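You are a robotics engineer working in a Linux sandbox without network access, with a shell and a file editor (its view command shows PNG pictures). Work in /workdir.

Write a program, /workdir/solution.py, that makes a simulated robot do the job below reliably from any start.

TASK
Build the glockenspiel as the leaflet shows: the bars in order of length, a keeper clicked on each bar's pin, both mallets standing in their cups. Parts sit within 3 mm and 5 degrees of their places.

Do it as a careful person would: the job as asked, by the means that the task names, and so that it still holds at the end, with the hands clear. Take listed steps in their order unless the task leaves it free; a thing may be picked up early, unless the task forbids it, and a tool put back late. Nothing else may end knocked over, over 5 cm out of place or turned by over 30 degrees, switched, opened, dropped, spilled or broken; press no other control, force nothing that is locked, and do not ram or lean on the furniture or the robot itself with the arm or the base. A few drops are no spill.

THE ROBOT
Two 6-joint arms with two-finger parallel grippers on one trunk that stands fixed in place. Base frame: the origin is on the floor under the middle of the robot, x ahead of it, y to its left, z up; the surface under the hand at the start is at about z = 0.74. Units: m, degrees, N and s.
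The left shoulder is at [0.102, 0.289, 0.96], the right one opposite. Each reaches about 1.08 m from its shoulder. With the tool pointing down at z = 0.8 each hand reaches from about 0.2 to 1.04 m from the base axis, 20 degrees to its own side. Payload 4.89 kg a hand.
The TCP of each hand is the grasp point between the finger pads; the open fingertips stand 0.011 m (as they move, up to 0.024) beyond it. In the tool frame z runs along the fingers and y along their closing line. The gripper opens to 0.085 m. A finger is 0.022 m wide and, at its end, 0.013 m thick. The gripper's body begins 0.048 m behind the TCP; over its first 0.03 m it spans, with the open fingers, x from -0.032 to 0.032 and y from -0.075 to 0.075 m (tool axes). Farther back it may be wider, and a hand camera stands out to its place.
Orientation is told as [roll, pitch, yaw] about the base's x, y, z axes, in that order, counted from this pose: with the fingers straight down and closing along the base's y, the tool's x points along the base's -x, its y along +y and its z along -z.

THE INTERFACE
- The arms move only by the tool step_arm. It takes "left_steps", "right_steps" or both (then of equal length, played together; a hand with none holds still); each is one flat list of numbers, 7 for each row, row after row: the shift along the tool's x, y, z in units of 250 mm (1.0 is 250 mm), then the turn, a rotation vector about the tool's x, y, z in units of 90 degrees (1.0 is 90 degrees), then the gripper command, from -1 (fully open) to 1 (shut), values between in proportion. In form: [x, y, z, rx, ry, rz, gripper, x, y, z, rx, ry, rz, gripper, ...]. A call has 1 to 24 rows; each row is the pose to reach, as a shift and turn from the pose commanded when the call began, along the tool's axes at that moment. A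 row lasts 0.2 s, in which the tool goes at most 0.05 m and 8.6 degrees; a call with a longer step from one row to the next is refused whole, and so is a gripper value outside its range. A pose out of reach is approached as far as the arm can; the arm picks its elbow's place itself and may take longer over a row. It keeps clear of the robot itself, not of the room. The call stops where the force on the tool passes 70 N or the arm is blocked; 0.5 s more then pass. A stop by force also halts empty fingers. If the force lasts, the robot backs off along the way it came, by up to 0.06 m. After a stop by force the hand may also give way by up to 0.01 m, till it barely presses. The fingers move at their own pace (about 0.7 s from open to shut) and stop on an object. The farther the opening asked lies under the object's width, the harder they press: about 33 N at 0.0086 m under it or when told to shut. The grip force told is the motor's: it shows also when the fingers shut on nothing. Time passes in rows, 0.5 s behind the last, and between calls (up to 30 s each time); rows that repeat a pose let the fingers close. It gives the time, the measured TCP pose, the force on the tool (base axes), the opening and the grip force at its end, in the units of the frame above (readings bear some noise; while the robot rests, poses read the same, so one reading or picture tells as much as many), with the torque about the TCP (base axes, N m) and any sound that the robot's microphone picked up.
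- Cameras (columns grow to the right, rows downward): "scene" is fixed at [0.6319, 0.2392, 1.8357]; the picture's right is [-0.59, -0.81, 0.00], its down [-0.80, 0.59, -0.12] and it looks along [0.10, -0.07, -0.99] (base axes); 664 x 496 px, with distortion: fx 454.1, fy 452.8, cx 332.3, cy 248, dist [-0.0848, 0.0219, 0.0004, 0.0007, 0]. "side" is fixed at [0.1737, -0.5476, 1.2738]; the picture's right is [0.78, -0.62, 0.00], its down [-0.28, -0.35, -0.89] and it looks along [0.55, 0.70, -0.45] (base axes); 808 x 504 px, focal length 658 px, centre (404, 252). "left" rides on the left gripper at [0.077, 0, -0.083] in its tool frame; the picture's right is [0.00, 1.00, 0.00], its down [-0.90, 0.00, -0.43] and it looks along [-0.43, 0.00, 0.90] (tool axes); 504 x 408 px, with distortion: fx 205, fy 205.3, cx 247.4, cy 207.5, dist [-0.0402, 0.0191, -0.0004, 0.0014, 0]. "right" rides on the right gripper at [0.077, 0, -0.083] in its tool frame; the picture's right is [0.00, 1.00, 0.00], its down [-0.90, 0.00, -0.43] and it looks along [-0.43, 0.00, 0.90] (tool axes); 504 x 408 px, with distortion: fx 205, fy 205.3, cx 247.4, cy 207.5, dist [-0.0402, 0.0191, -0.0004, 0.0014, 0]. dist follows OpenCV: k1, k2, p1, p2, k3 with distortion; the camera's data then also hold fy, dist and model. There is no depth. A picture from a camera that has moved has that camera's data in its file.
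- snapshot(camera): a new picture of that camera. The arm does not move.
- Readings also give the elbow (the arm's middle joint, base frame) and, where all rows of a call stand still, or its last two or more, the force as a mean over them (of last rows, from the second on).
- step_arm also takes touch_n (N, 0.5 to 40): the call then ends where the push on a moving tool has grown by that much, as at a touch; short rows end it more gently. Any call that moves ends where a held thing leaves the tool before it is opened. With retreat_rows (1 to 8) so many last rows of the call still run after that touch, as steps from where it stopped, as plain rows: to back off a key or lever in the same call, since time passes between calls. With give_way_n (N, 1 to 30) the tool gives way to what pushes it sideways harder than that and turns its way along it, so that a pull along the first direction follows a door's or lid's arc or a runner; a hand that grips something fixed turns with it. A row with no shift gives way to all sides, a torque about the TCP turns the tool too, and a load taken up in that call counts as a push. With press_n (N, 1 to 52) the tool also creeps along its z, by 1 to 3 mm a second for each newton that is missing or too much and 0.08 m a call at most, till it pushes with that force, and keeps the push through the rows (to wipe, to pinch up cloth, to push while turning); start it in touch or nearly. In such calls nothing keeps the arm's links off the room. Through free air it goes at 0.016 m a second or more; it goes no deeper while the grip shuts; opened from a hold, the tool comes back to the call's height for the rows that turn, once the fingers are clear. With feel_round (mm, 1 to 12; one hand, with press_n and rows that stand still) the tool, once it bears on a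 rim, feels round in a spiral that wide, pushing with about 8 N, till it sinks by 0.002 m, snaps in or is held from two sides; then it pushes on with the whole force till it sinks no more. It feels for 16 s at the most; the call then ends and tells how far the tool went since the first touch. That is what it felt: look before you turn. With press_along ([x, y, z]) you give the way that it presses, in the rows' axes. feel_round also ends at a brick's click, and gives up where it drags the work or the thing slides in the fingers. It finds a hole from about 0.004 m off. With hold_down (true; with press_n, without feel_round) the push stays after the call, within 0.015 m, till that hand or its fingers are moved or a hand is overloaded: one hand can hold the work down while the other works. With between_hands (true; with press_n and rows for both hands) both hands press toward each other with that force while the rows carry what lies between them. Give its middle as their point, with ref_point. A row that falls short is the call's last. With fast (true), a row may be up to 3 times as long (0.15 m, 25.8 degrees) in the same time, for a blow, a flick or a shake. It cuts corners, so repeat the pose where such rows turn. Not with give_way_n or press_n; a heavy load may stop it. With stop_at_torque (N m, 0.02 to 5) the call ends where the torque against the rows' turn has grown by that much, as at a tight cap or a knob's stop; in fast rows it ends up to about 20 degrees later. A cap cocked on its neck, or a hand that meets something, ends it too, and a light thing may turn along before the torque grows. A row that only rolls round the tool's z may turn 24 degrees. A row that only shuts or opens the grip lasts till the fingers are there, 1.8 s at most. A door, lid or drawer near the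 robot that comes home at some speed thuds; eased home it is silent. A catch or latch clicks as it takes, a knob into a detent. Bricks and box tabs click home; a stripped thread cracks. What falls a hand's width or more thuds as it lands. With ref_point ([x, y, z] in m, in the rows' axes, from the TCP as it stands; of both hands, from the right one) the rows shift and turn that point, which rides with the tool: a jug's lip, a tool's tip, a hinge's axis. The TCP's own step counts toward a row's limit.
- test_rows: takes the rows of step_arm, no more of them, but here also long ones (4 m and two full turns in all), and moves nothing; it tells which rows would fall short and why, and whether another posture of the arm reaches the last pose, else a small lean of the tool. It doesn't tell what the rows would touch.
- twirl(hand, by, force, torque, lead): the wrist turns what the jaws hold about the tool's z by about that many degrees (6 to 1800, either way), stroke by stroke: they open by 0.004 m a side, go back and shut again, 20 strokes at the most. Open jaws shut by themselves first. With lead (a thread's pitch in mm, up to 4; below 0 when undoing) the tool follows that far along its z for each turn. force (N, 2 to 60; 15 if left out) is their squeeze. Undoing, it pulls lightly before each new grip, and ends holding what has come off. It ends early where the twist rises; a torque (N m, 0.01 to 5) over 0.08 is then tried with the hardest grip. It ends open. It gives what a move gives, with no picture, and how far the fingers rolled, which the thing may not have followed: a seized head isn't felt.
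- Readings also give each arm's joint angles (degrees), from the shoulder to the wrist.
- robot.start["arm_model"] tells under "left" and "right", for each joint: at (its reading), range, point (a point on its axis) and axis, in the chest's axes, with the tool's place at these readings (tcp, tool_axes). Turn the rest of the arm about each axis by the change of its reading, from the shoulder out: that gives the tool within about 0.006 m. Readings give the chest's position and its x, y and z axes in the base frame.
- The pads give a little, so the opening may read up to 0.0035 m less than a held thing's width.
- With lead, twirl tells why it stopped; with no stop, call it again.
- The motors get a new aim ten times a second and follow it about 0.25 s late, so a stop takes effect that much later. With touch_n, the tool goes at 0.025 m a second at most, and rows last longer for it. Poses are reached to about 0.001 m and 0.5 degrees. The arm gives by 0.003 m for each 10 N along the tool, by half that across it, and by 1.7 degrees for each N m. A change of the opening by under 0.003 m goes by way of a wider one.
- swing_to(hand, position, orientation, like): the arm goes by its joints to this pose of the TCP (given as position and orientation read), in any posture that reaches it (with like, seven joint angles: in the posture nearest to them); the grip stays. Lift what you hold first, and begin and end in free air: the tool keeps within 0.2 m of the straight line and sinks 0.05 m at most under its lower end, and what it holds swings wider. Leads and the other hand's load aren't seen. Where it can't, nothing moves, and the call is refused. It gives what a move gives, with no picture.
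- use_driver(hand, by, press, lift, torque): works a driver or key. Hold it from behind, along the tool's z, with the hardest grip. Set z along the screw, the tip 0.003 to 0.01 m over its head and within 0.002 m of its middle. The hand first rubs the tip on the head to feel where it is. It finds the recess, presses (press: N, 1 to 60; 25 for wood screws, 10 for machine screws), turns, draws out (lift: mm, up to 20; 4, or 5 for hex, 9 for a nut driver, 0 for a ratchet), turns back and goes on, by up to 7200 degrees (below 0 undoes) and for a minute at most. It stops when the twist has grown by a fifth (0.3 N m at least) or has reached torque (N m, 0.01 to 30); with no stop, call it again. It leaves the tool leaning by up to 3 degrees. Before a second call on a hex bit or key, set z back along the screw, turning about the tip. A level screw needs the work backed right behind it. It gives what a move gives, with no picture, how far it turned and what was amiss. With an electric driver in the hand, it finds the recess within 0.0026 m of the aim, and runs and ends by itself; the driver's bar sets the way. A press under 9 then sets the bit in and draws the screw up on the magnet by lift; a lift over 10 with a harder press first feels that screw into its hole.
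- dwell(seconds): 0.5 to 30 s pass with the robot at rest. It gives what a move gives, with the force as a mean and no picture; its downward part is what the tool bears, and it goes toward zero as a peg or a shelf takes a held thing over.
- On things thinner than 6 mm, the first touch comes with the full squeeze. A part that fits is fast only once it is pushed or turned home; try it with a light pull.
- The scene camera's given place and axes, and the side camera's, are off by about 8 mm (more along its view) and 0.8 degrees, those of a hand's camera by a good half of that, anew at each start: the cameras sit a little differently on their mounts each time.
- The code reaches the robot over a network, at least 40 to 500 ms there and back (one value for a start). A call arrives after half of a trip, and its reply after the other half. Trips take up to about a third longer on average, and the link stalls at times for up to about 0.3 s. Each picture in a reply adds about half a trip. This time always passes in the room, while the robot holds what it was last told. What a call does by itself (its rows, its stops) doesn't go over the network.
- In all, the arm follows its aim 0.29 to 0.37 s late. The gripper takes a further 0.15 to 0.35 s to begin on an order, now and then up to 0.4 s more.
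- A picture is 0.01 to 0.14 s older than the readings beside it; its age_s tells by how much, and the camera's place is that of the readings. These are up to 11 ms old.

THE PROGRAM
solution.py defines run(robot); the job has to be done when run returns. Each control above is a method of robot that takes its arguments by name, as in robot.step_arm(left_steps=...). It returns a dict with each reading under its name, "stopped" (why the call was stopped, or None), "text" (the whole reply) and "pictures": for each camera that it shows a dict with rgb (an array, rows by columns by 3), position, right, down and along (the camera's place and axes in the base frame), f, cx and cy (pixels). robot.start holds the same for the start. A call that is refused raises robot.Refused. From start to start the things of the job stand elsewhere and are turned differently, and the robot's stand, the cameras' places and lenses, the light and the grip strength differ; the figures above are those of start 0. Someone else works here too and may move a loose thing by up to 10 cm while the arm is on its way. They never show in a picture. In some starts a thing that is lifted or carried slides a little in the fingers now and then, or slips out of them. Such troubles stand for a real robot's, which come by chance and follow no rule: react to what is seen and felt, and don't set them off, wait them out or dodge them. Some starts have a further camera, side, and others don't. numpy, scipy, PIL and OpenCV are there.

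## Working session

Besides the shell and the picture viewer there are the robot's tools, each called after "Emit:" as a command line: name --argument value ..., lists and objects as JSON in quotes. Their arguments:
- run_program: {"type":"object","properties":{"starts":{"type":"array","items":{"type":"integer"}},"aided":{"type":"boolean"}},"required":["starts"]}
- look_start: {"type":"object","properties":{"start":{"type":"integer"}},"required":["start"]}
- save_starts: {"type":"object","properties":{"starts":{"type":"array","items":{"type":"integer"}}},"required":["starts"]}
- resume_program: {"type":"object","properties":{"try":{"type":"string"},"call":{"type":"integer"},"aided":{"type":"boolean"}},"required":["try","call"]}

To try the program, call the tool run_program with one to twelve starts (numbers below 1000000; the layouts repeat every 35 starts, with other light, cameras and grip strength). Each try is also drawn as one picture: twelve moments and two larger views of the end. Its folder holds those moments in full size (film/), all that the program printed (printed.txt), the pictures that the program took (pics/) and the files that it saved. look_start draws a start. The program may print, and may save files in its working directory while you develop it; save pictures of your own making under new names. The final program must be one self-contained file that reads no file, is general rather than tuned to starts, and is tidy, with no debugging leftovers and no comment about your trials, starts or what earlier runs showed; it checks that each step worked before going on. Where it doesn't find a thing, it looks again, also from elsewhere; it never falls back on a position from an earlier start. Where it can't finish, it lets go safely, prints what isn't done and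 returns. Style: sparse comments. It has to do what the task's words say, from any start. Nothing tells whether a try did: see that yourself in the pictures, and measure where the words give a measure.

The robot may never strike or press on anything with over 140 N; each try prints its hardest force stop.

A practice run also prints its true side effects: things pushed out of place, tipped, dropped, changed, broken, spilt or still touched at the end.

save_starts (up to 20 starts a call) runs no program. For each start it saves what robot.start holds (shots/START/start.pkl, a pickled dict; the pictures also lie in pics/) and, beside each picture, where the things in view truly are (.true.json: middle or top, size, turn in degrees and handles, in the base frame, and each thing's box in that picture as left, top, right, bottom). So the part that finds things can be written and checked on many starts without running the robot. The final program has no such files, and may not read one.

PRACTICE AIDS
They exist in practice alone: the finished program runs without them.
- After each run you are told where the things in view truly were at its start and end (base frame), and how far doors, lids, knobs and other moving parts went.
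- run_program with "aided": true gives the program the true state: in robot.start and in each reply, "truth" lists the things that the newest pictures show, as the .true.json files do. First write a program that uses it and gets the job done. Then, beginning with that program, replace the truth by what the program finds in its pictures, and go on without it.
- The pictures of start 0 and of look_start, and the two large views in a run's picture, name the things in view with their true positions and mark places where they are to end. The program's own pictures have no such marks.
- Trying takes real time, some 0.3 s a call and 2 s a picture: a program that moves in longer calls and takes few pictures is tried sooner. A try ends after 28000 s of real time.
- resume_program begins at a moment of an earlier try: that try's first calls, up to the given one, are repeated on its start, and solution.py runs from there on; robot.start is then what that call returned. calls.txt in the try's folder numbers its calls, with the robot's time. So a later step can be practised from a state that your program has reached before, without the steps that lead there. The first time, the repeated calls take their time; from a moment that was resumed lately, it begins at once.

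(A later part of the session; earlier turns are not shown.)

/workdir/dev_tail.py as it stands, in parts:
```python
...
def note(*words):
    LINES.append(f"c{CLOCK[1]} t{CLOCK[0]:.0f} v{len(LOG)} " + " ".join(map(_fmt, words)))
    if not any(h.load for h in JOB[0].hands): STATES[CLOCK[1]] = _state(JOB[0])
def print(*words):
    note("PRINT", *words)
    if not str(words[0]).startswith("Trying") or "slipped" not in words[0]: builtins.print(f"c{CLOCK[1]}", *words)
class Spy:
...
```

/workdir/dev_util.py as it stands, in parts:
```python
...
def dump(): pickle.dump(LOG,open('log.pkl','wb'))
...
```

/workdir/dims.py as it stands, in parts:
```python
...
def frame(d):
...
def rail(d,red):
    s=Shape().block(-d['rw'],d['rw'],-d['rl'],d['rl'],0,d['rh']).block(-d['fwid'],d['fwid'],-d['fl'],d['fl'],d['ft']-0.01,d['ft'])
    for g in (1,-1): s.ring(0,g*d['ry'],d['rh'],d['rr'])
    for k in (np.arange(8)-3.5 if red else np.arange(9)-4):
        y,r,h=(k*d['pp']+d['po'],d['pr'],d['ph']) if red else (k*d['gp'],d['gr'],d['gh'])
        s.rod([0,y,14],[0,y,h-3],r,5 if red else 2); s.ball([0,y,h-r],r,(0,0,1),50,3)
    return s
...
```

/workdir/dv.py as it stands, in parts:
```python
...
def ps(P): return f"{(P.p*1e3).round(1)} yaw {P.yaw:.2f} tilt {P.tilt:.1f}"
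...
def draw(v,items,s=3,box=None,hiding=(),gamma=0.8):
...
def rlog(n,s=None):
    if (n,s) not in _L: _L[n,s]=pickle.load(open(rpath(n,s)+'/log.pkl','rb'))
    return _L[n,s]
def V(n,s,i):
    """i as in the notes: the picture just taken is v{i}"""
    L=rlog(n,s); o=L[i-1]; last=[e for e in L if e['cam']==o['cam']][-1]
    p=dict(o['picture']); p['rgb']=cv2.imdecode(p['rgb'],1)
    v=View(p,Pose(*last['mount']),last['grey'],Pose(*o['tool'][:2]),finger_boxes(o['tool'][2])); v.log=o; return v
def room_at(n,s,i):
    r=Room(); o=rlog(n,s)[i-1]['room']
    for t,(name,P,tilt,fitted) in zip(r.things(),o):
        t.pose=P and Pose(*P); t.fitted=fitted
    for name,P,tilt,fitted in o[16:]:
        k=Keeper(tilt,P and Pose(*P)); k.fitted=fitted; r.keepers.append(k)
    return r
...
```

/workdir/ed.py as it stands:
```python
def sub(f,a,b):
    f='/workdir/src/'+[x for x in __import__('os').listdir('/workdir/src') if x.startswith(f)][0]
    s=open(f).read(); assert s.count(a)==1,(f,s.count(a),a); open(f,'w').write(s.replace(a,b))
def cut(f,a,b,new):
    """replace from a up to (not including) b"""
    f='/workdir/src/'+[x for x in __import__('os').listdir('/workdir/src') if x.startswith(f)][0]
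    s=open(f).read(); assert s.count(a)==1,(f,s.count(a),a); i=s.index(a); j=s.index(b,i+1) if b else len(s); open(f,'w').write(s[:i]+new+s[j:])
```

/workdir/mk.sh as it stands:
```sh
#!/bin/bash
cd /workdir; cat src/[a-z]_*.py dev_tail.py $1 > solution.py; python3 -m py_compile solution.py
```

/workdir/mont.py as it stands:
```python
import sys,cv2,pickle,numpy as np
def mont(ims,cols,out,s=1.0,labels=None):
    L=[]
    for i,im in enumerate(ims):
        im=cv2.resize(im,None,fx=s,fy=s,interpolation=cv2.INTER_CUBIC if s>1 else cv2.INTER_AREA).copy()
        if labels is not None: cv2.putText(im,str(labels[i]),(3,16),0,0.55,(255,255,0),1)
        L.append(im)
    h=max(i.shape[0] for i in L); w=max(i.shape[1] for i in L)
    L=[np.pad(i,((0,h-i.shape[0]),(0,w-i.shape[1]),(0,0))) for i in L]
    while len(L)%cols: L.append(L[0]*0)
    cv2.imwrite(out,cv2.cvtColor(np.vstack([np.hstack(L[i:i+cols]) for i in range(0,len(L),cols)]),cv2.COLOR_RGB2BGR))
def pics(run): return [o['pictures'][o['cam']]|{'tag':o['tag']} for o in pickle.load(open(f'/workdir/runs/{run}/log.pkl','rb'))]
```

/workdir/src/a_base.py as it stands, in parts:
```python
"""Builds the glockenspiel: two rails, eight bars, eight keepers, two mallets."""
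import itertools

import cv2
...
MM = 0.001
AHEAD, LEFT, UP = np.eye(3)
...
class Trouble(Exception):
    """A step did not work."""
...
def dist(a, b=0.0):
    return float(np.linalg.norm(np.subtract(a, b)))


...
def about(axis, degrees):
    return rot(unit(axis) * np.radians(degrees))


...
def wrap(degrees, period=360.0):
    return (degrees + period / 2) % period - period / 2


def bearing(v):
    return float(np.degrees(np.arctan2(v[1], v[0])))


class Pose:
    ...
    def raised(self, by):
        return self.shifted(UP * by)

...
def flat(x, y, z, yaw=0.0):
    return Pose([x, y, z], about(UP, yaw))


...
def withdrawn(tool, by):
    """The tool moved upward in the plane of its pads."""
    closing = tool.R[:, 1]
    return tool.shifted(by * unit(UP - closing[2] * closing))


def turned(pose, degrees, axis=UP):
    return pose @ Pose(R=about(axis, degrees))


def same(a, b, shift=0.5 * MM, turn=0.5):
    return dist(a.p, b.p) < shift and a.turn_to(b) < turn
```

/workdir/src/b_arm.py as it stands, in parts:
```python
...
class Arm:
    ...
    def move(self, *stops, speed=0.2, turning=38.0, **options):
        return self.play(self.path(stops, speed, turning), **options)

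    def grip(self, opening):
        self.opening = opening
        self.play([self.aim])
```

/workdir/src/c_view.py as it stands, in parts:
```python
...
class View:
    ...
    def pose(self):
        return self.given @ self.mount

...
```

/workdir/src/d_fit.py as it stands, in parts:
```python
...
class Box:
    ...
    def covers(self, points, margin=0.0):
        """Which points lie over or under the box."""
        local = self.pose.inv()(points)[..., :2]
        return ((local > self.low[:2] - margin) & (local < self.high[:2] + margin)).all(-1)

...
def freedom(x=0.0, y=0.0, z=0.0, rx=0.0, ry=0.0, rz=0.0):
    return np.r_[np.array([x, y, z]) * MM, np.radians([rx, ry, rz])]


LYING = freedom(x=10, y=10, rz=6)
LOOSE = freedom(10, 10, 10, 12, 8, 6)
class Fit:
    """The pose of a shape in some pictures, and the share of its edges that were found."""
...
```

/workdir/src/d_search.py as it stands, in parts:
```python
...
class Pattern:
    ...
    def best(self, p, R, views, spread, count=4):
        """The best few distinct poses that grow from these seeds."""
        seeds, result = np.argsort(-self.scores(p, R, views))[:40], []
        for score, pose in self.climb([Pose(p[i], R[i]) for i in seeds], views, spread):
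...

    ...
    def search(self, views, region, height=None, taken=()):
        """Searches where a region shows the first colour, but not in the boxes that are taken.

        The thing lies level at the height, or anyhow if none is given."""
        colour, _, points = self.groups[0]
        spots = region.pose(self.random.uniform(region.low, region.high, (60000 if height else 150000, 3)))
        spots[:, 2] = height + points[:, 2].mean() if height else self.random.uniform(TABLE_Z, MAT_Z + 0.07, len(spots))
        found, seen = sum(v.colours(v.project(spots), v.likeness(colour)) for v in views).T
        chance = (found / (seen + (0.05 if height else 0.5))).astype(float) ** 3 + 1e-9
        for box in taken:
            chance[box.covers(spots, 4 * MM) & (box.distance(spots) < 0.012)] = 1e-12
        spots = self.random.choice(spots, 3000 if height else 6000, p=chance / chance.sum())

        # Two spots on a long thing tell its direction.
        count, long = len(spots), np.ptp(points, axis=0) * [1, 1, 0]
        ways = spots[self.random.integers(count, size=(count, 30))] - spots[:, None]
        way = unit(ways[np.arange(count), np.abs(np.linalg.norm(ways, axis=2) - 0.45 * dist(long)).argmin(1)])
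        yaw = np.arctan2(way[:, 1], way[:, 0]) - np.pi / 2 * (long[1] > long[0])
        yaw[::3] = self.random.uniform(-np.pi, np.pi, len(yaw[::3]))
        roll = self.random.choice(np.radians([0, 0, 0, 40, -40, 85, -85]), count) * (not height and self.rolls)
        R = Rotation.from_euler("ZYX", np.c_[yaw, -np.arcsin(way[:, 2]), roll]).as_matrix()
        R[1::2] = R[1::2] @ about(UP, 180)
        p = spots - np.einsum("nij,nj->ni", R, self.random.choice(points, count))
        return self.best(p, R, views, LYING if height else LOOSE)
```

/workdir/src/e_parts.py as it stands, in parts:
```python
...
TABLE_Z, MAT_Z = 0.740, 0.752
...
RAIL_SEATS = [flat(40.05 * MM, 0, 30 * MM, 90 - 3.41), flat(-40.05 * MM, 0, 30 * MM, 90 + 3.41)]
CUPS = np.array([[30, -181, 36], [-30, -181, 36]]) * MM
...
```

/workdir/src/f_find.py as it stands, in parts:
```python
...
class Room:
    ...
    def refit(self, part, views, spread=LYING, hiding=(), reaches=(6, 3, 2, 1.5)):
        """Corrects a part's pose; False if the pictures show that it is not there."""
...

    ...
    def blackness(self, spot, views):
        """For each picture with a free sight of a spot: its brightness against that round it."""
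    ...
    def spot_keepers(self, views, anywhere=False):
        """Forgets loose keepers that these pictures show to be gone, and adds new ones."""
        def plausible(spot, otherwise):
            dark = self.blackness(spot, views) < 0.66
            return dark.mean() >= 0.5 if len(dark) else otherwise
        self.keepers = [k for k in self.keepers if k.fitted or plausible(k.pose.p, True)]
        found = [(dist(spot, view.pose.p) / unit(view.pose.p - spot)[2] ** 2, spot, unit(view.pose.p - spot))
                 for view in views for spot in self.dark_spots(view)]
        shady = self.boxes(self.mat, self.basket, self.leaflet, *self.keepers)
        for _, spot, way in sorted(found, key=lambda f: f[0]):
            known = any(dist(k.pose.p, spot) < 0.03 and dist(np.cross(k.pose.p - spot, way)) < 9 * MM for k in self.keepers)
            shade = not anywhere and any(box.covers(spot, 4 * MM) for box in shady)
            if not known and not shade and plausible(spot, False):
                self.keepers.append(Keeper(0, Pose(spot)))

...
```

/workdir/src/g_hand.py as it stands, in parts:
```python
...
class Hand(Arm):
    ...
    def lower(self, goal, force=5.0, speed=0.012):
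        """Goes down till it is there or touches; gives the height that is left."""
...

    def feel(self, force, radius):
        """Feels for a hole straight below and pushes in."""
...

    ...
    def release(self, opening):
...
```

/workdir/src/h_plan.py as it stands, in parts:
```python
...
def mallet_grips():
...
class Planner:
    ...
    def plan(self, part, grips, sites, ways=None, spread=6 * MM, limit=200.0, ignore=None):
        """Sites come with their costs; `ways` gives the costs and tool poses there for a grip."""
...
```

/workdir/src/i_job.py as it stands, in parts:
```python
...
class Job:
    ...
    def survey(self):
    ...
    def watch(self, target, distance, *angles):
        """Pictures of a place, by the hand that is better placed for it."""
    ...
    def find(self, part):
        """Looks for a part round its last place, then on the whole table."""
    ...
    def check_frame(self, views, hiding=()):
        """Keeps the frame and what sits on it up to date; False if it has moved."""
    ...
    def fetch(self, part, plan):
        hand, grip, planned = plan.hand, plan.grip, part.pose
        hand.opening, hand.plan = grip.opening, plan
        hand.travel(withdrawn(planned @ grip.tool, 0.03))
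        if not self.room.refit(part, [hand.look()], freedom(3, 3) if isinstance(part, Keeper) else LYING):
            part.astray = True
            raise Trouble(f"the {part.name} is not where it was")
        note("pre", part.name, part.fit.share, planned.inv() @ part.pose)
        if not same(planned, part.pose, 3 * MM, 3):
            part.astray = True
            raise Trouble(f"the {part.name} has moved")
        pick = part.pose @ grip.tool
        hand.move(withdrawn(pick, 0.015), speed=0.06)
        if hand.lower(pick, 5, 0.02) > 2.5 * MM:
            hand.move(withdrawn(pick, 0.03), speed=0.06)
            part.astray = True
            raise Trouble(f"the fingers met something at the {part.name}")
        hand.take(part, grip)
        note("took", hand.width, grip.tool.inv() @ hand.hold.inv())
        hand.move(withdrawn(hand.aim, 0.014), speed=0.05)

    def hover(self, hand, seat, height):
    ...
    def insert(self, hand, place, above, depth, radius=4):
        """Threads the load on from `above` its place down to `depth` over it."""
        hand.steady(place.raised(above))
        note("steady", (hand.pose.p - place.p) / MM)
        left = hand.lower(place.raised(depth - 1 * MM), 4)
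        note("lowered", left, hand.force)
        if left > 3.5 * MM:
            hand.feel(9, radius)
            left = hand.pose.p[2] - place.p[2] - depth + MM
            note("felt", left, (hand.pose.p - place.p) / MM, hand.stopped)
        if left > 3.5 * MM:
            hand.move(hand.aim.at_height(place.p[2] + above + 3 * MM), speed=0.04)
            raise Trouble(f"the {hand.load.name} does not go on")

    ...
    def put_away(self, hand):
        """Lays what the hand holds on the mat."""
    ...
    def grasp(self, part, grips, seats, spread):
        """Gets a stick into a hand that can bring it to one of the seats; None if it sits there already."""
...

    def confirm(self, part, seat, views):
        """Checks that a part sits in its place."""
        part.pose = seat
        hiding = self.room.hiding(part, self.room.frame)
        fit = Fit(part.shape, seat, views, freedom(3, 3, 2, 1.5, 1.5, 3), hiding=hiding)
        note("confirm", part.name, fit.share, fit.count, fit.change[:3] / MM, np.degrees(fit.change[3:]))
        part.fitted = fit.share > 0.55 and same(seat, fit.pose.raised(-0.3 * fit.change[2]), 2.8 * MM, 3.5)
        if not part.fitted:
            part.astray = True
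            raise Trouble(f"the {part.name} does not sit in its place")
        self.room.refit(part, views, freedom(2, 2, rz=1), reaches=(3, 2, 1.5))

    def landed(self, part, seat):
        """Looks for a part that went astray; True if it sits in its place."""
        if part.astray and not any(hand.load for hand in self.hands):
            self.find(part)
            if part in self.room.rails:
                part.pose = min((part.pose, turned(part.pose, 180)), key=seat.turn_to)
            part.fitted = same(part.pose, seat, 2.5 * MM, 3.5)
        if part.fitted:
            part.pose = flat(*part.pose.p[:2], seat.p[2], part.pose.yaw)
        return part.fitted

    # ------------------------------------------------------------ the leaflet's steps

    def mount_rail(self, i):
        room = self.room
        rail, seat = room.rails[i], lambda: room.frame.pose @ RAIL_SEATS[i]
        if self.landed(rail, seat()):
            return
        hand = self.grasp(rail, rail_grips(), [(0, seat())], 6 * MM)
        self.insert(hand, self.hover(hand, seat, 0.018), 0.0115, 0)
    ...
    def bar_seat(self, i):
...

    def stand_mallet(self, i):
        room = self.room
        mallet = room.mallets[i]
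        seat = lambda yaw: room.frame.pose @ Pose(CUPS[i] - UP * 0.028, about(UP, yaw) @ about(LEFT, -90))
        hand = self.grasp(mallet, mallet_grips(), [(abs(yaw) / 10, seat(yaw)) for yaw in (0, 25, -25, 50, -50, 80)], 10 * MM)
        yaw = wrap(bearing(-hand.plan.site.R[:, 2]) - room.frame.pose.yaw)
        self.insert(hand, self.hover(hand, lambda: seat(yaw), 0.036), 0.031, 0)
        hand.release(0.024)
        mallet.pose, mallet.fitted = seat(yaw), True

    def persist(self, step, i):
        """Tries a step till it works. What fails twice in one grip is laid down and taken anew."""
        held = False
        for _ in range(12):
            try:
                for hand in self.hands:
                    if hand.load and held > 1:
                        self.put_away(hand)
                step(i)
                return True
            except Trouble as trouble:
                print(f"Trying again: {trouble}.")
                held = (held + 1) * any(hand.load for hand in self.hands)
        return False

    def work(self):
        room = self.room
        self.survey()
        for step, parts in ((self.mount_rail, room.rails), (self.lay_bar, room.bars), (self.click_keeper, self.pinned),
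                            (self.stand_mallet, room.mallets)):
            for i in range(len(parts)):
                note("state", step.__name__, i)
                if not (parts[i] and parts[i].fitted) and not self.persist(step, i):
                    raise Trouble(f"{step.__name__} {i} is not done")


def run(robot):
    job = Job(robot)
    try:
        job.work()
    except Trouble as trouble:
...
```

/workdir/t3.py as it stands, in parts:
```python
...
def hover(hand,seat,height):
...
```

View /workdir/runs/018_start16/film.png

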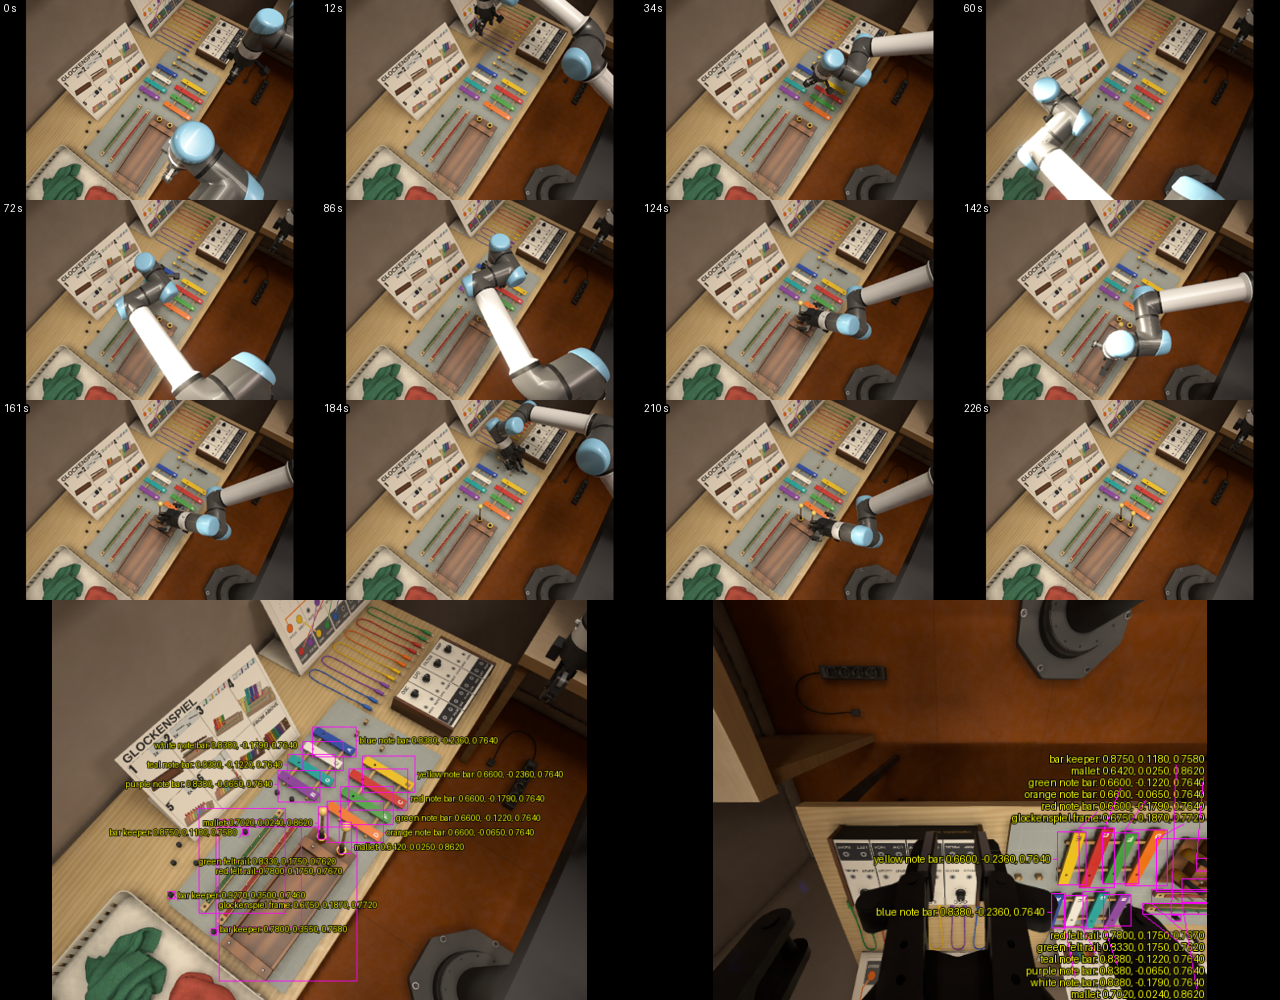

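```bash
cd /workdir && cat > t.py <<'E'
from dv import *
L=rlog(18)
for i,o in enumerate(L):
    t=[x for x in (o['truth'] or []) if 'frame' in x['name'] or ('mallet' in x['name'] and i>15)]
    print(i+1,o['call'],[(x['name'][:6],x['centre'],x['yaw'],x.get('tilt')) for x in t], o['room'][3][1] and ps(Pose(*o['room'][3][1])))
ims=[]
for i in (18,19,20,21,22,23,24,26):
    v=V(18,16,i); r=room_at(18,16,18)
    ims.append(draw(v,[(r.frame.shape,r.frame.pose)],s=1.3))
mont(ims,3,'my/a.png') if False else None
import inspect; print(inspect.getsource(mont))
pickle.dump(ims,open('my/ims.pkl','wb'))
E
python3 t.py; sed -n 36,90p runs/018_start16/calls.txt | cut -c1-200
```

```text
1 3 [('glocke', [0.668, 0.192, 0.772], -88.0, 0)] None
2 5 [('glocke', [0.668, 0.192, 0.772], -88.0, 0)] None
3 7 [('glocke', [0.668, 0.192, 0.772], -88.0, 0)] None
4 9 [('glocke', [0.668, 0.192, 0.772], -88.0, 0)] None
5 11 [('glocke', [0.668, 0.192, 0.772], -88.0, 0)] None
6 13 [('glocke', [0.668, 0.192, 0.772], -88.0, 0)] None
7 15 [('glocke', [0.668, 0.192, 0.772], -88.0, 0)] None
8 17 [('glocke', [0.668, 0.192, 0.772], -88.0, 0)] None
9 20 [('glocke', [0.668, 0.192, 0.772], -88.0, 0)] None
10 22 [('glocke', [0.668, 0.192, 0.772], -88.0, 0)] None
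11 24 [('glocke', [0.668, 0.192, 0.772], -88.0, 0)] None
12 26 [('glocke', [0.668, 0.192, 0.772], -88.0, 0)] None
13 28 [('glocke', [0.668, 0.192, 0.772], -88.0, 0)] None
14 30 [('glocke', [0.668, 0.192, 0.772], -88.0, 0)] None
15 32 [('glocke', [0.668, 0.192, 0.772], -88.0, 0)] None
16 35 [('glocke', [0.668, 0.192, 0.772], -88.0, 0)] None
17 38 [('glocke', [0.668, 0.192, 0.772], -88.0, 0), ('mallet', [0.741, -0.297, 0.767], -90.0, 90), ('mallet', [0.741, -0.347, 0.767], -90.0, 90)] [665.4 209.7 750.3] yaw 2.48 tilt 0.0
18 44 [('glocke', [0.668, 0.192, 0.772], -88.0, 0), ('mallet', [0.705, 0.029, 0.895], -87.0, 0), ('mallet', [0.741, -0.347, 0.767], -90.0, 90)] [665.4 209.7 750.3] yaw 2.48 tilt 0.0
19 46 [('glocke', [0.668, 0.192, 0.772], -88.0, 0), ('mallet', [0.751, 0.152, 0.953], -87.0, 61), ('mallet', [0.741, -0.347, 0.767], -90.0, 90)] None
20 48 [('glocke', [0.668, 0.192, 0.772], -88.0, 0), ('mallet', [0.665, 0.203, 0.979], -15.0, 37), ('mallet', [0.741, -0.347, 0.767], -90.0, 90)] None
21 50 [('glocke', [0.668, 0.192, 0.772], -88.0, 0), ('mallet', [0.632, 0.182, 0.974], -165.0, 44), ('mallet', [0.741, -0.347, 0.767], -90.0, 90)] None
22 52 [('glocke', [0.668, 0.192, 0.772], -88.0, 0), ('mallet', [0.645, 0.168, 0.932], -165.0, 44), ('mallet', [0.741, -0.347, 0.767], -90.0, 90)] [665.8 210.3 750.3] yaw 2.41 tilt 0.0
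23 54 [('glocke', [0.668, 0.192, 0.772], -88.0, 0), ('mallet', [0.753, 0.167, 0.909], -87.0, 61), ('mallet', [0.741, -0.347, 0.767], -90.0, 90)] [665.8 210.3 750.3] yaw 2.41 tilt 0.0
24 56 [('glocke', [0.668, 0.192, 0.772], -88.0, 0), ('mallet', [0.67, 0.226, 0.937], -15.0, 37), ('mallet', [0.741, -0.347, 0.767], -90.0, 90)] [665.8 210.3 750.3] yaw 2.41 tilt 0.0
25 65 [('glocke', [0.669, 0.191, 0.772], -88.0, 0), ('mallet', [0.704, 0.03, 0.862], -88.0, 0), ('mallet', [0.741, -0.347, 0.767], -90.0, 90)] [665.5 210.3 752. ] yaw 2.47 tilt 0.0
26 72 [('glocke', [0.669, 0.191, 0.772], -88.0, 0), ('mallet', [0.704, 0.03, 0.862], -88.0, 0), ('mallet', [0.643, 0.028, 0.896], -88.0, 0)] [665.5 210.3 752. ] yaw 2.47 tilt 0.0
27 80 [('glocke', [0.675, 0.187, 0.772], -91.0, 0), ('mallet', [0.702, 0.024, 0.862], -91.0, 0), ('mallet', [0.642, 0.025, 0.862], -88.0, 0)] [667.4 210.  752. ] yaw 1.98 tilt 0.0
28 82 [('glocke', [0.675, 0.187, 0.772], -91.0, 0), ('mallet', [0.702, 0.024, 0.862], -91.0, 0), ('mallet', [0.642, 0.025, 0.862], -88.0, 0)] [667.4 210.  752. ] yaw 1.98 tilt 0.0
def mont(ims,cols,out,s=1.0,labels=None):
    L=[]
    for i,im in enumerate(ims):
        im=cv2.resize(im,None,fx=s,fy=s,interpolation=cv2.INTER_CUBIC if s>1 else cv2.INTER_AREA).copy()
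        if labels is not None: cv2.putText(im,str(labels[i]),(3,16),0,0.55,(255,255,0),1)
        L.append(im)
    h=max(i.shape[0] for i in L); w=max(i.shape[1] for i in L)
    L=[np.pad(i,((0,h-i.shape[0]),(0,w-i.shape[1]),(0,0))) for i in L]
    while len(L)%cols: L.append(L[0]*0)
    cv2.imwrite(out,cv2.cvtColor(np.vstack([np.hstack(L[i:i+cols]) for i in range(0,len(L),cols)]),cv2.COLOR_RGB2BGR))

36 107.8 s step_arm
37 111.6 s step_arm
38 111.8 s snapshot
39 113.3 s step_arm
40 115.0 s step_arm
41 116.6 s step_arm
42 117.9 s step_arm
43 123.8 s step_arm
44 124.0 s snapshot
45 128.1 s step_arm
46 128.3 s snapshot
47 132.4 s step_arm
48 132.6 s snapshot
49 138.6 s step_arm
50 138.8 s snapshot
51 142.2 s step_arm
52 142.4 s snapshot
53 147.1 s step_arm
54 147.4 s snapshot
55 151.5 s step_arm
56 151.8 s snapshot
57 157.8 s step_arm
58 161.3 s step_arm
59 162.4 s step_arm
60 164.2 s step_arm
61 173.0 s step_arm
62 174.6 s step_arm
63 176.3 s step_arm
64 181.8 s step_arm
65 182.0 s snapshot
66 183.4 s step_arm
67 185.2 s step_arm
68 186.9 s step_arm
69 188.2 s step_arm
70 194.1 s step_arm
71 195.4 s step_arm
72 195.6 s snapshot
73 197.0 s step_arm
74 198.1 s step_arm
75 201.0 s step_arm
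76 210.0 s step_arm
77 211.5 s step_arm
78 213.3 s step_arm
79 216.9 s step_arm
80 217.2 s snapshot
81 221.3 s step_arm
82 221.6 s snapshot
83 226.0 s step_arm
```

```bash
cd /workdir && cat > t.py <<'E'
from dv import *
ims=[]
r=room_at(18,16,18)
T=flat(0.668-0.019*np.sin(np.radians(2)),0.211,MAT_Z,2)
for i in (18,26,22,24):
    v=V(18,16,i)
    ims.append(draw(v,[(r.frame.shape,T)],s=1.6,gamma=0.7))
mont(ims,2,'my/a.png')
E
python3 t.py
```

```text
(no output)
```

View /workdir/my/a.png

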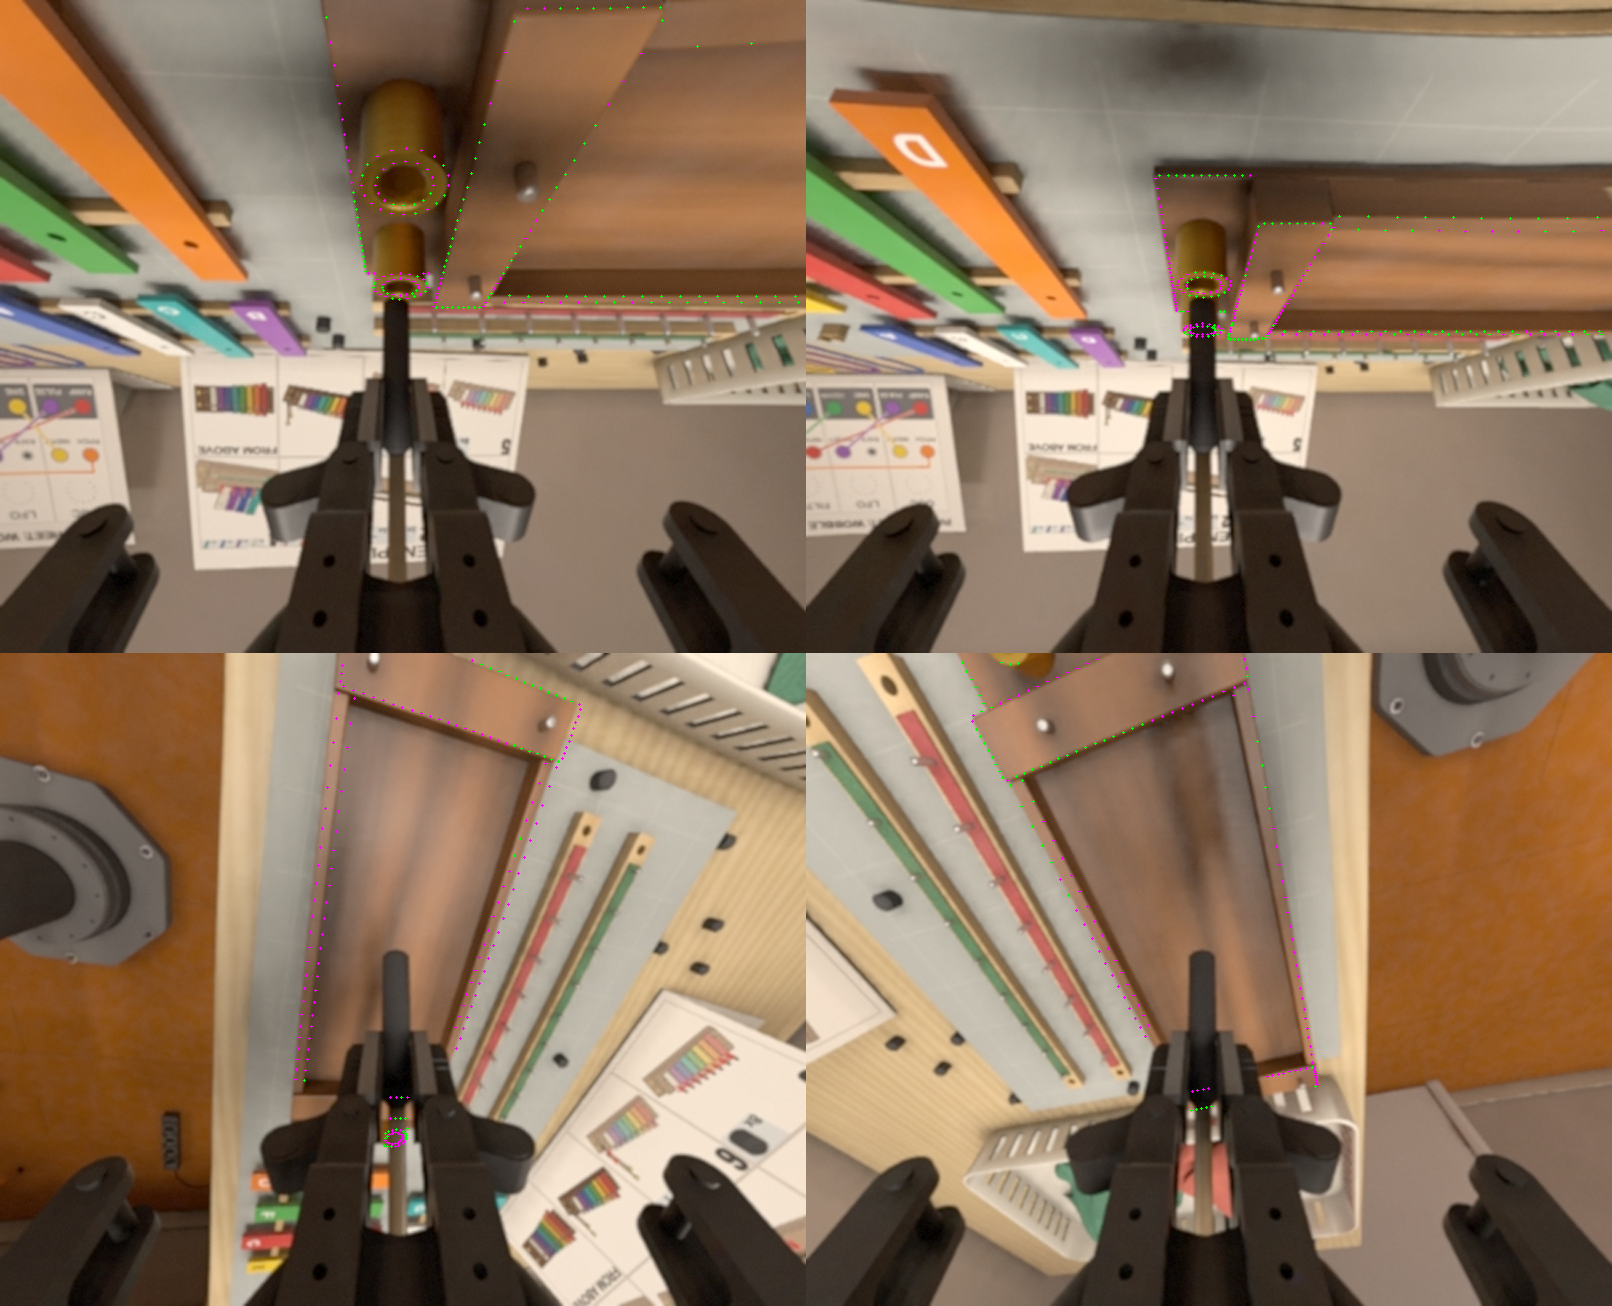

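```bash
cd /workdir && cat > e.py <<'E'
from ed import *
sub('d_search','''        return self.best(p, R, views, LYING if height else LOOSE)''','''        p[:, 2] = height or p[:, 2]
        return self.best(p, R, views, LYING if height else LOOSE)''')
sub('a_','import itertools\n','import collections\nimport itertools\n')
sub('i_','''        if left > 3.5 * MM:
            hand.feel(9, radius)''','''        if left > 3.5 * MM:
            left = hand.lower(place.raised(depth - 1 * MM), 8)
            note("lowered again", left, hand.force)
        if left > 3.5 * MM:
            hand.feel(9, radius)''')
sub('i_','''        hand.move(withdrawn(hand.aim, 0.014), speed=0.05)
''','''        if not hand.move(withdrawn(hand.aim, 0.014), speed=0.025, touch_n=8):
            hand.move(pick, speed=0.025, touch_n=8)
            hand.release(grip.opening)
            part.astray = True
            raise Trouble(f"the {part.name} is stuck")
''')
sub('f_','''            shade = not anywhere and any(box.covers(spot, 4 * MM) for box in shady)
''','''            shade = not anywhere and any(box.covers(spot, 4 * MM) for box in shady)
            shade |= any(dist(np.cross(cup - spot, way)) < 9 * MM for cup in self.frame.pose(CUPS))
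''')
cut('i_','    def stand_mallet(self, i):',None,'''    def stand_mallet(self, i):
        room = self.room
        mallet = room.mallets[i]
        if self.landed(mallet, self.mallet_seat(i)):
            return
        seats = [(abs(yaw) / 10, self.mallet_seat(i, yaw)) for yaw in (0, 25, -25, 50, -50, 80)]
        hand = self.grasp(mallet, mallet_grips(), seats, 10 * MM)
        yaw = wrap(bearing(-hand.plan.site.R[:, 2]) - room.frame.pose.yaw)
        self.insert(hand, self.hover(hand, lambda: self.mallet_seat(i, yaw), 0.036), 0.031, 0)
        hand.release(0.024)
        mallet.pose, mallet.fitted = self.mallet_seat(i, yaw), True

    def inspect(self):
        """Looks at all that sits on the frame and could still have been disturbed."""
        room, frame = self.room, self.room.frame
        standing = any(mallet.fitted for mallet in room.mallets)
        spots = [[0, -0.17, 0.1]] if standing else []
        views = [view for spot in [*spots, [0, -0.07, 0.05], [0, 0.07, 0.05]]
                 for view in self.watch(frame.pose(spot), 0.3 if standing else 0.2, (0, 5))]
        self.check_frame(views)
        seats = [(rail, frame.pose @ seat) for rail, seat in zip(room.rails, RAIL_SEATS) if not any(b.fitted for b in room.bars)]
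        seats += [(bar, self.bar_seat(i)) for i, bar in enumerate(room.bars) if bar.fitted and not self.pinned[i]]
        seats += [(mallet, self.mallet_seat(i)) for i, mallet in enumerate(room.mallets)]
        for part, seat in seats:
            if part.fitted:
                self.confirm(part, seat, views)
        for i, keeper in enumerate(self.pinned):
            if keeper:
                note("pinned", i, room.blackness(keeper.pose.p, views))
            if keeper and min(room.blackness(keeper.pose.p, views), default=0) > 0.8:
                keeper.fitted, keeper.astray, self.pinned[i] = False, True, None

    def open_steps(self):
        """What is still to do, in the leaflet's order: words, action, number and whether it can be taken yet."""
        room = self.room
        based = all(rail.fitted for rail in room.rails)
        return ([(f"mount the {r.name}", self.mount_rail, i, True) for i, r in enumerate(room.rails) if not r.fitted]
                + [(f"lay the {b.name}", self.lay_bar, i, based) for i, b in enumerate(room.bars) if not b.fitted]
                + [(f"click a keeper on the {b.name}", self.click_keeper, i, b.fitted)
                   for i, b in enumerate(room.bars) if not self.pinned[i]]
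                + [(f"stand mallet {i + 1} in its cup", self.stand_mallet, i, True)
                   for i, m in enumerate(room.mallets) if not m.fitted])

    def empty_hands(self):
        for hand in self.hands:
            if hand.load:
                self.put_away(hand)

    def work(self):
        """Tries each step till it works, and inspects the work after each kind of step."""
        self.survey()
        tries, last, held = collections.Counter(), None, 0
        while True:
            step = next(((action, i) for _, action, i, ready in self.open_steps() if ready and tries[action, i] < 12), None)
            if last and (not step or step[0] != last[0]):
                step = (self.inspect,)
            if not step:
                return
            tries[step] += 1
            try:
                if held > 1 or step != last:
                    self.empty_hands()
                note("state", step[0].__name__, step[1:])
                step[0](*step[1:])
            except Trouble as trouble:
                print(f"Setback: {trouble}.")
            held = (held + 1) * any(hand.load for hand in self.hands)
            last = step if step[1:] else None

    def leave(self):
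        """Lets go of what is held and takes both hands out of the way."""
        for action in (self.empty_hands, *(hand.park for hand in self.hands)):
            try:
                action()
            except Trouble as trouble:
                print(f"Setback: {trouble}.")


def run(robot):
    job = Job(robot)
    try:
        job.work()
    except Trouble as trouble:
        print(f"Giving up: {trouble}.")
    job.leave()
    left = [words for words, *_ in job.open_steps()]
    print("Not done: " + "; ".join(left) + "." if left else "The glockenspiel is built.")
''')
sub('i_','''    def stand_mallet(self, i):''','''    def mallet_seat(self, i, yaw=0.0):
        return self.room.frame.pose @ Pose(CUPS[i] - UP * 0.028, about(UP, yaw) @ about(LEFT, -90))

    def stand_mallet(self, i):''')
cut('i_','    def confirm(self, part, seat, views):','    # ------------------------------------------------------------ the leaflet','''    def confirm(self, part, seat, views):
        """Checks that a part sits in its place; if it does not seem to, it will be looked for."""
        part.pose = seat
        hiding = self.room.hiding(part, self.room.frame)
        fit = Fit(part.shape, seat, views, freedom(3, 3, 2, 1.5, 1.5, 3), hiding=hiding)
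        note("confirm", part.name, fit.share, fit.count, fit.change[:3] / MM, np.degrees(fit.change[3:]))
        part.fitted = fit.share > 0.55 and same(seat, fit.pose.raised(-0.3 * fit.change[2]), 2.8 * MM, 3.5)
        part.astray = not part.fitted
        if part.fitted and part not in self.room.mallets:
            self.room.refit(part, views, freedom(2, 2, rz=1), reaches=(3, 2, 1.5))

    def landed(self, part, seat):
        """Looks for a part that went astray; True if it sits in its place."""
        if part.astray and not any(hand.load for hand in self.hands):
            if part in self.room.mallets:
                last = part.pose
                self.confirm(part, seat, self.watch(seat(part.middle), 0.3, (-40, -10), (40, -10)))
                if part.fitted:
                    return True
                part.pose = last
            self.find(part)
            if part in self.room.rails:
                part.pose = min((part.pose, turned(part.pose, 180)), key=seat.turn_to)
            part.fitted = same(part.pose, seat, 2.5 * MM, 3.5)
            if part.fitted:
                part.pose = flat(*part.pose.p[:2], seat.p[2], part.pose.yaw)
        return part.fitted

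''')
E
python3 e.py && sed -i 's/str(words\[0\]).startswith("Trying")/str(words[0]).startswith("Setback")/' dev_tail.py && ./mk.sh
```

```text
(no output)
```

Emit:
run_program --starts '[16,17]' --aided true

```text
start 16: the program ran to its end; ended at 906 s after 416 calls; force stops 0; side effects: none; picture: runs/019_start16/film.png
truly, at the start (base frame, m): glockenspiel frame middle [0.668, 0.192, 0.772], turned -88.0 degrees; red felt rail middle [0.78, 0.175, 0.767], turned -90.0 degrees; green felt rail middle [0.833, 0.175, 0.762], turned -90.0 degrees; red note bar middle [0.66, -0.179, 0.764], turned -90.0 degrees; orange note bar middle [0.66, -0.065, 0.764], turned -90.0 degrees; yellow note bar middle [0.66, -0.236, 0.764], turned -90.0 degrees; green note bar middle [0.66, -0.122, 0.764], turned -90.0 degrees; teal note bar middle [0.838, -0.122, 0.764], turned -90.0 degrees; blue note bar middle [0.838, -0.236, 0.764], turned -90.0 degrees; purple note bar middle [0.838, -0.065, 0.764], turned -90.0 degrees; white note bar middle [0.838, -0.179, 0.764], turned -90.0 degrees; mallet middle [0.741, -0.297, 0.767], turned -90.0 degrees; mallet middle [0.741, -0.347, 0.767], turned -90.0 degrees; bar keeper middle [0.875, 0.118, 0.758], turned 175.0 degrees; bar keeper middle [0.78, 0.355, 0.758], turned 140.0 degrees; bar keeper middle [0.927, 0.35, 0.746], turned -89.0 degrees
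truly, at the end (base frame, m): glockenspiel frame middle [0.668, 0.191, 0.772], turned -87.0 degrees; red felt rail middle [0.706, 0.213, 0.797], turned -90.0 degrees; green felt rail middle [0.627, 0.208, 0.792], turned -83.0 degrees; red note bar middle [0.661, 0.325, 0.799], turned -87.0 degrees; orange note bar middle [0.662, 0.293, 0.799], turned -87.0 degrees; yellow note bar middle [0.663, 0.26, 0.799], turned -87.0 degrees; green note bar middle [0.665, 0.228, 0.799], turned -87.0 degrees; teal note bar middle [0.667, 0.195, 0.799], turned -87.0 degrees; blue note bar middle [0.668, 0.161, 0.799], turned -87.0 degrees; purple note bar middle [0.671, 0.128, 0.799], turned -87.0 degrees; white note bar middle [0.673, 0.096, 0.799], turned -87.0 degrees; mallet middle [0.707, 0.031, 0.862], turned -61.0 degrees; mallet middle [0.646, 0.028, 0.862], turned -64.0 degrees; bar keeper middle [0.707, 0.328, 0.81], turned -95.0 degrees; bar keeper middle [0.706, 0.196, 0.81], turned -171.0 degrees; bar keeper middle [0.705, 0.097, 0.81], turned -167.0 degrees
c416 The glockenspiel is built.

start 17: the program ran to its end; ended at 708 s after 386 calls; force stops 0; side effects: none; picture: runs/019_start17/film.png
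truly, at the start (base frame, m): glockenspiel frame middle [0.655, 0.171, 0.772], turned -90.0 degrees; red felt rail middle [0.78, 0.175, 0.767], turned -90.0 degrees; green felt rail middle [0.829, 0.195, 0.762], turned -96.0 degrees; red note bar middle [0.66, -0.179, 0.764], turned -90.0 degrees; orange note bar middle [0.66, -0.065, 0.764], turned -90.0 degrees; yellow note bar middle [0.66, -0.236, 0.764], turned -90.0 degrees; green note bar middle [0.66, -0.122, 0.764], turned -90.0 degrees; teal note bar middle [0.838, -0.122, 0.764], turned -90.0 degrees; blue note bar middle [0.838, -0.236, 0.764], turned -90.0 degrees; purple note bar middle [0.838, -0.065, 0.764], turned -90.0 degrees; white note bar middle [0.838, -0.179, 0.764], turned -90.0 degrees; mallet middle [0.741, -0.297, 0.767], turned -90.0 degrees; mallet middle [0.741, -0.347, 0.767], turned -90.0 degrees; bar keeper middle [0.938, 0.376, 0.746], turned 36.0 degrees; bar keeper middle [0.922, 0.231, 0.746], turned -158.0 degrees; bar keeper middle [0.743, 0.058, 0.758], turned -29.0 degrees
truly, at the end (base frame, m): glockenspiel frame middle [0.653, 0.17, 0.772], turned -91.0 degrees; red felt rail middle [0.694, 0.188, 0.797], turned -94.0 degrees; green felt rail middle [0.614, 0.189, 0.792], turned -87.0 degrees; red note bar middle [0.655, 0.304, 0.799], turned -91.0 degrees; orange note bar middle [0.655, 0.271, 0.799], turned -91.0 degrees; yellow note bar middle [0.655, 0.239, 0.799], turned -91.0 degrees; green note bar middle [0.654, 0.205, 0.799], turned -91.0 degrees; teal note bar middle [0.654, 0.172, 0.799], turned -91.0 degrees; blue note bar middle [0.653, 0.14, 0.799], turned -91.0 degrees; purple note bar middle [0.654, 0.106, 0.799], turned -90.0 degrees; white note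 bar middle [0.653, 0.074, 0.799], turned -91.0 degrees; mallet middle [0.682, 0.008, 0.862], turned -64.0 degrees; mallet middle [0.621, 0.009, 0.862], turned -42.0 degrees; bar keeper middle [0.688, 0.106, 0.81], turned 36.0 degrees; bar keeper middle [0.692, 0.172, 0.81], turned -69.0 degrees; bar keeper middle [0.699, 0.271, 0.81], turned 57.0 degrees
c386 The glockenspiel is built.
```

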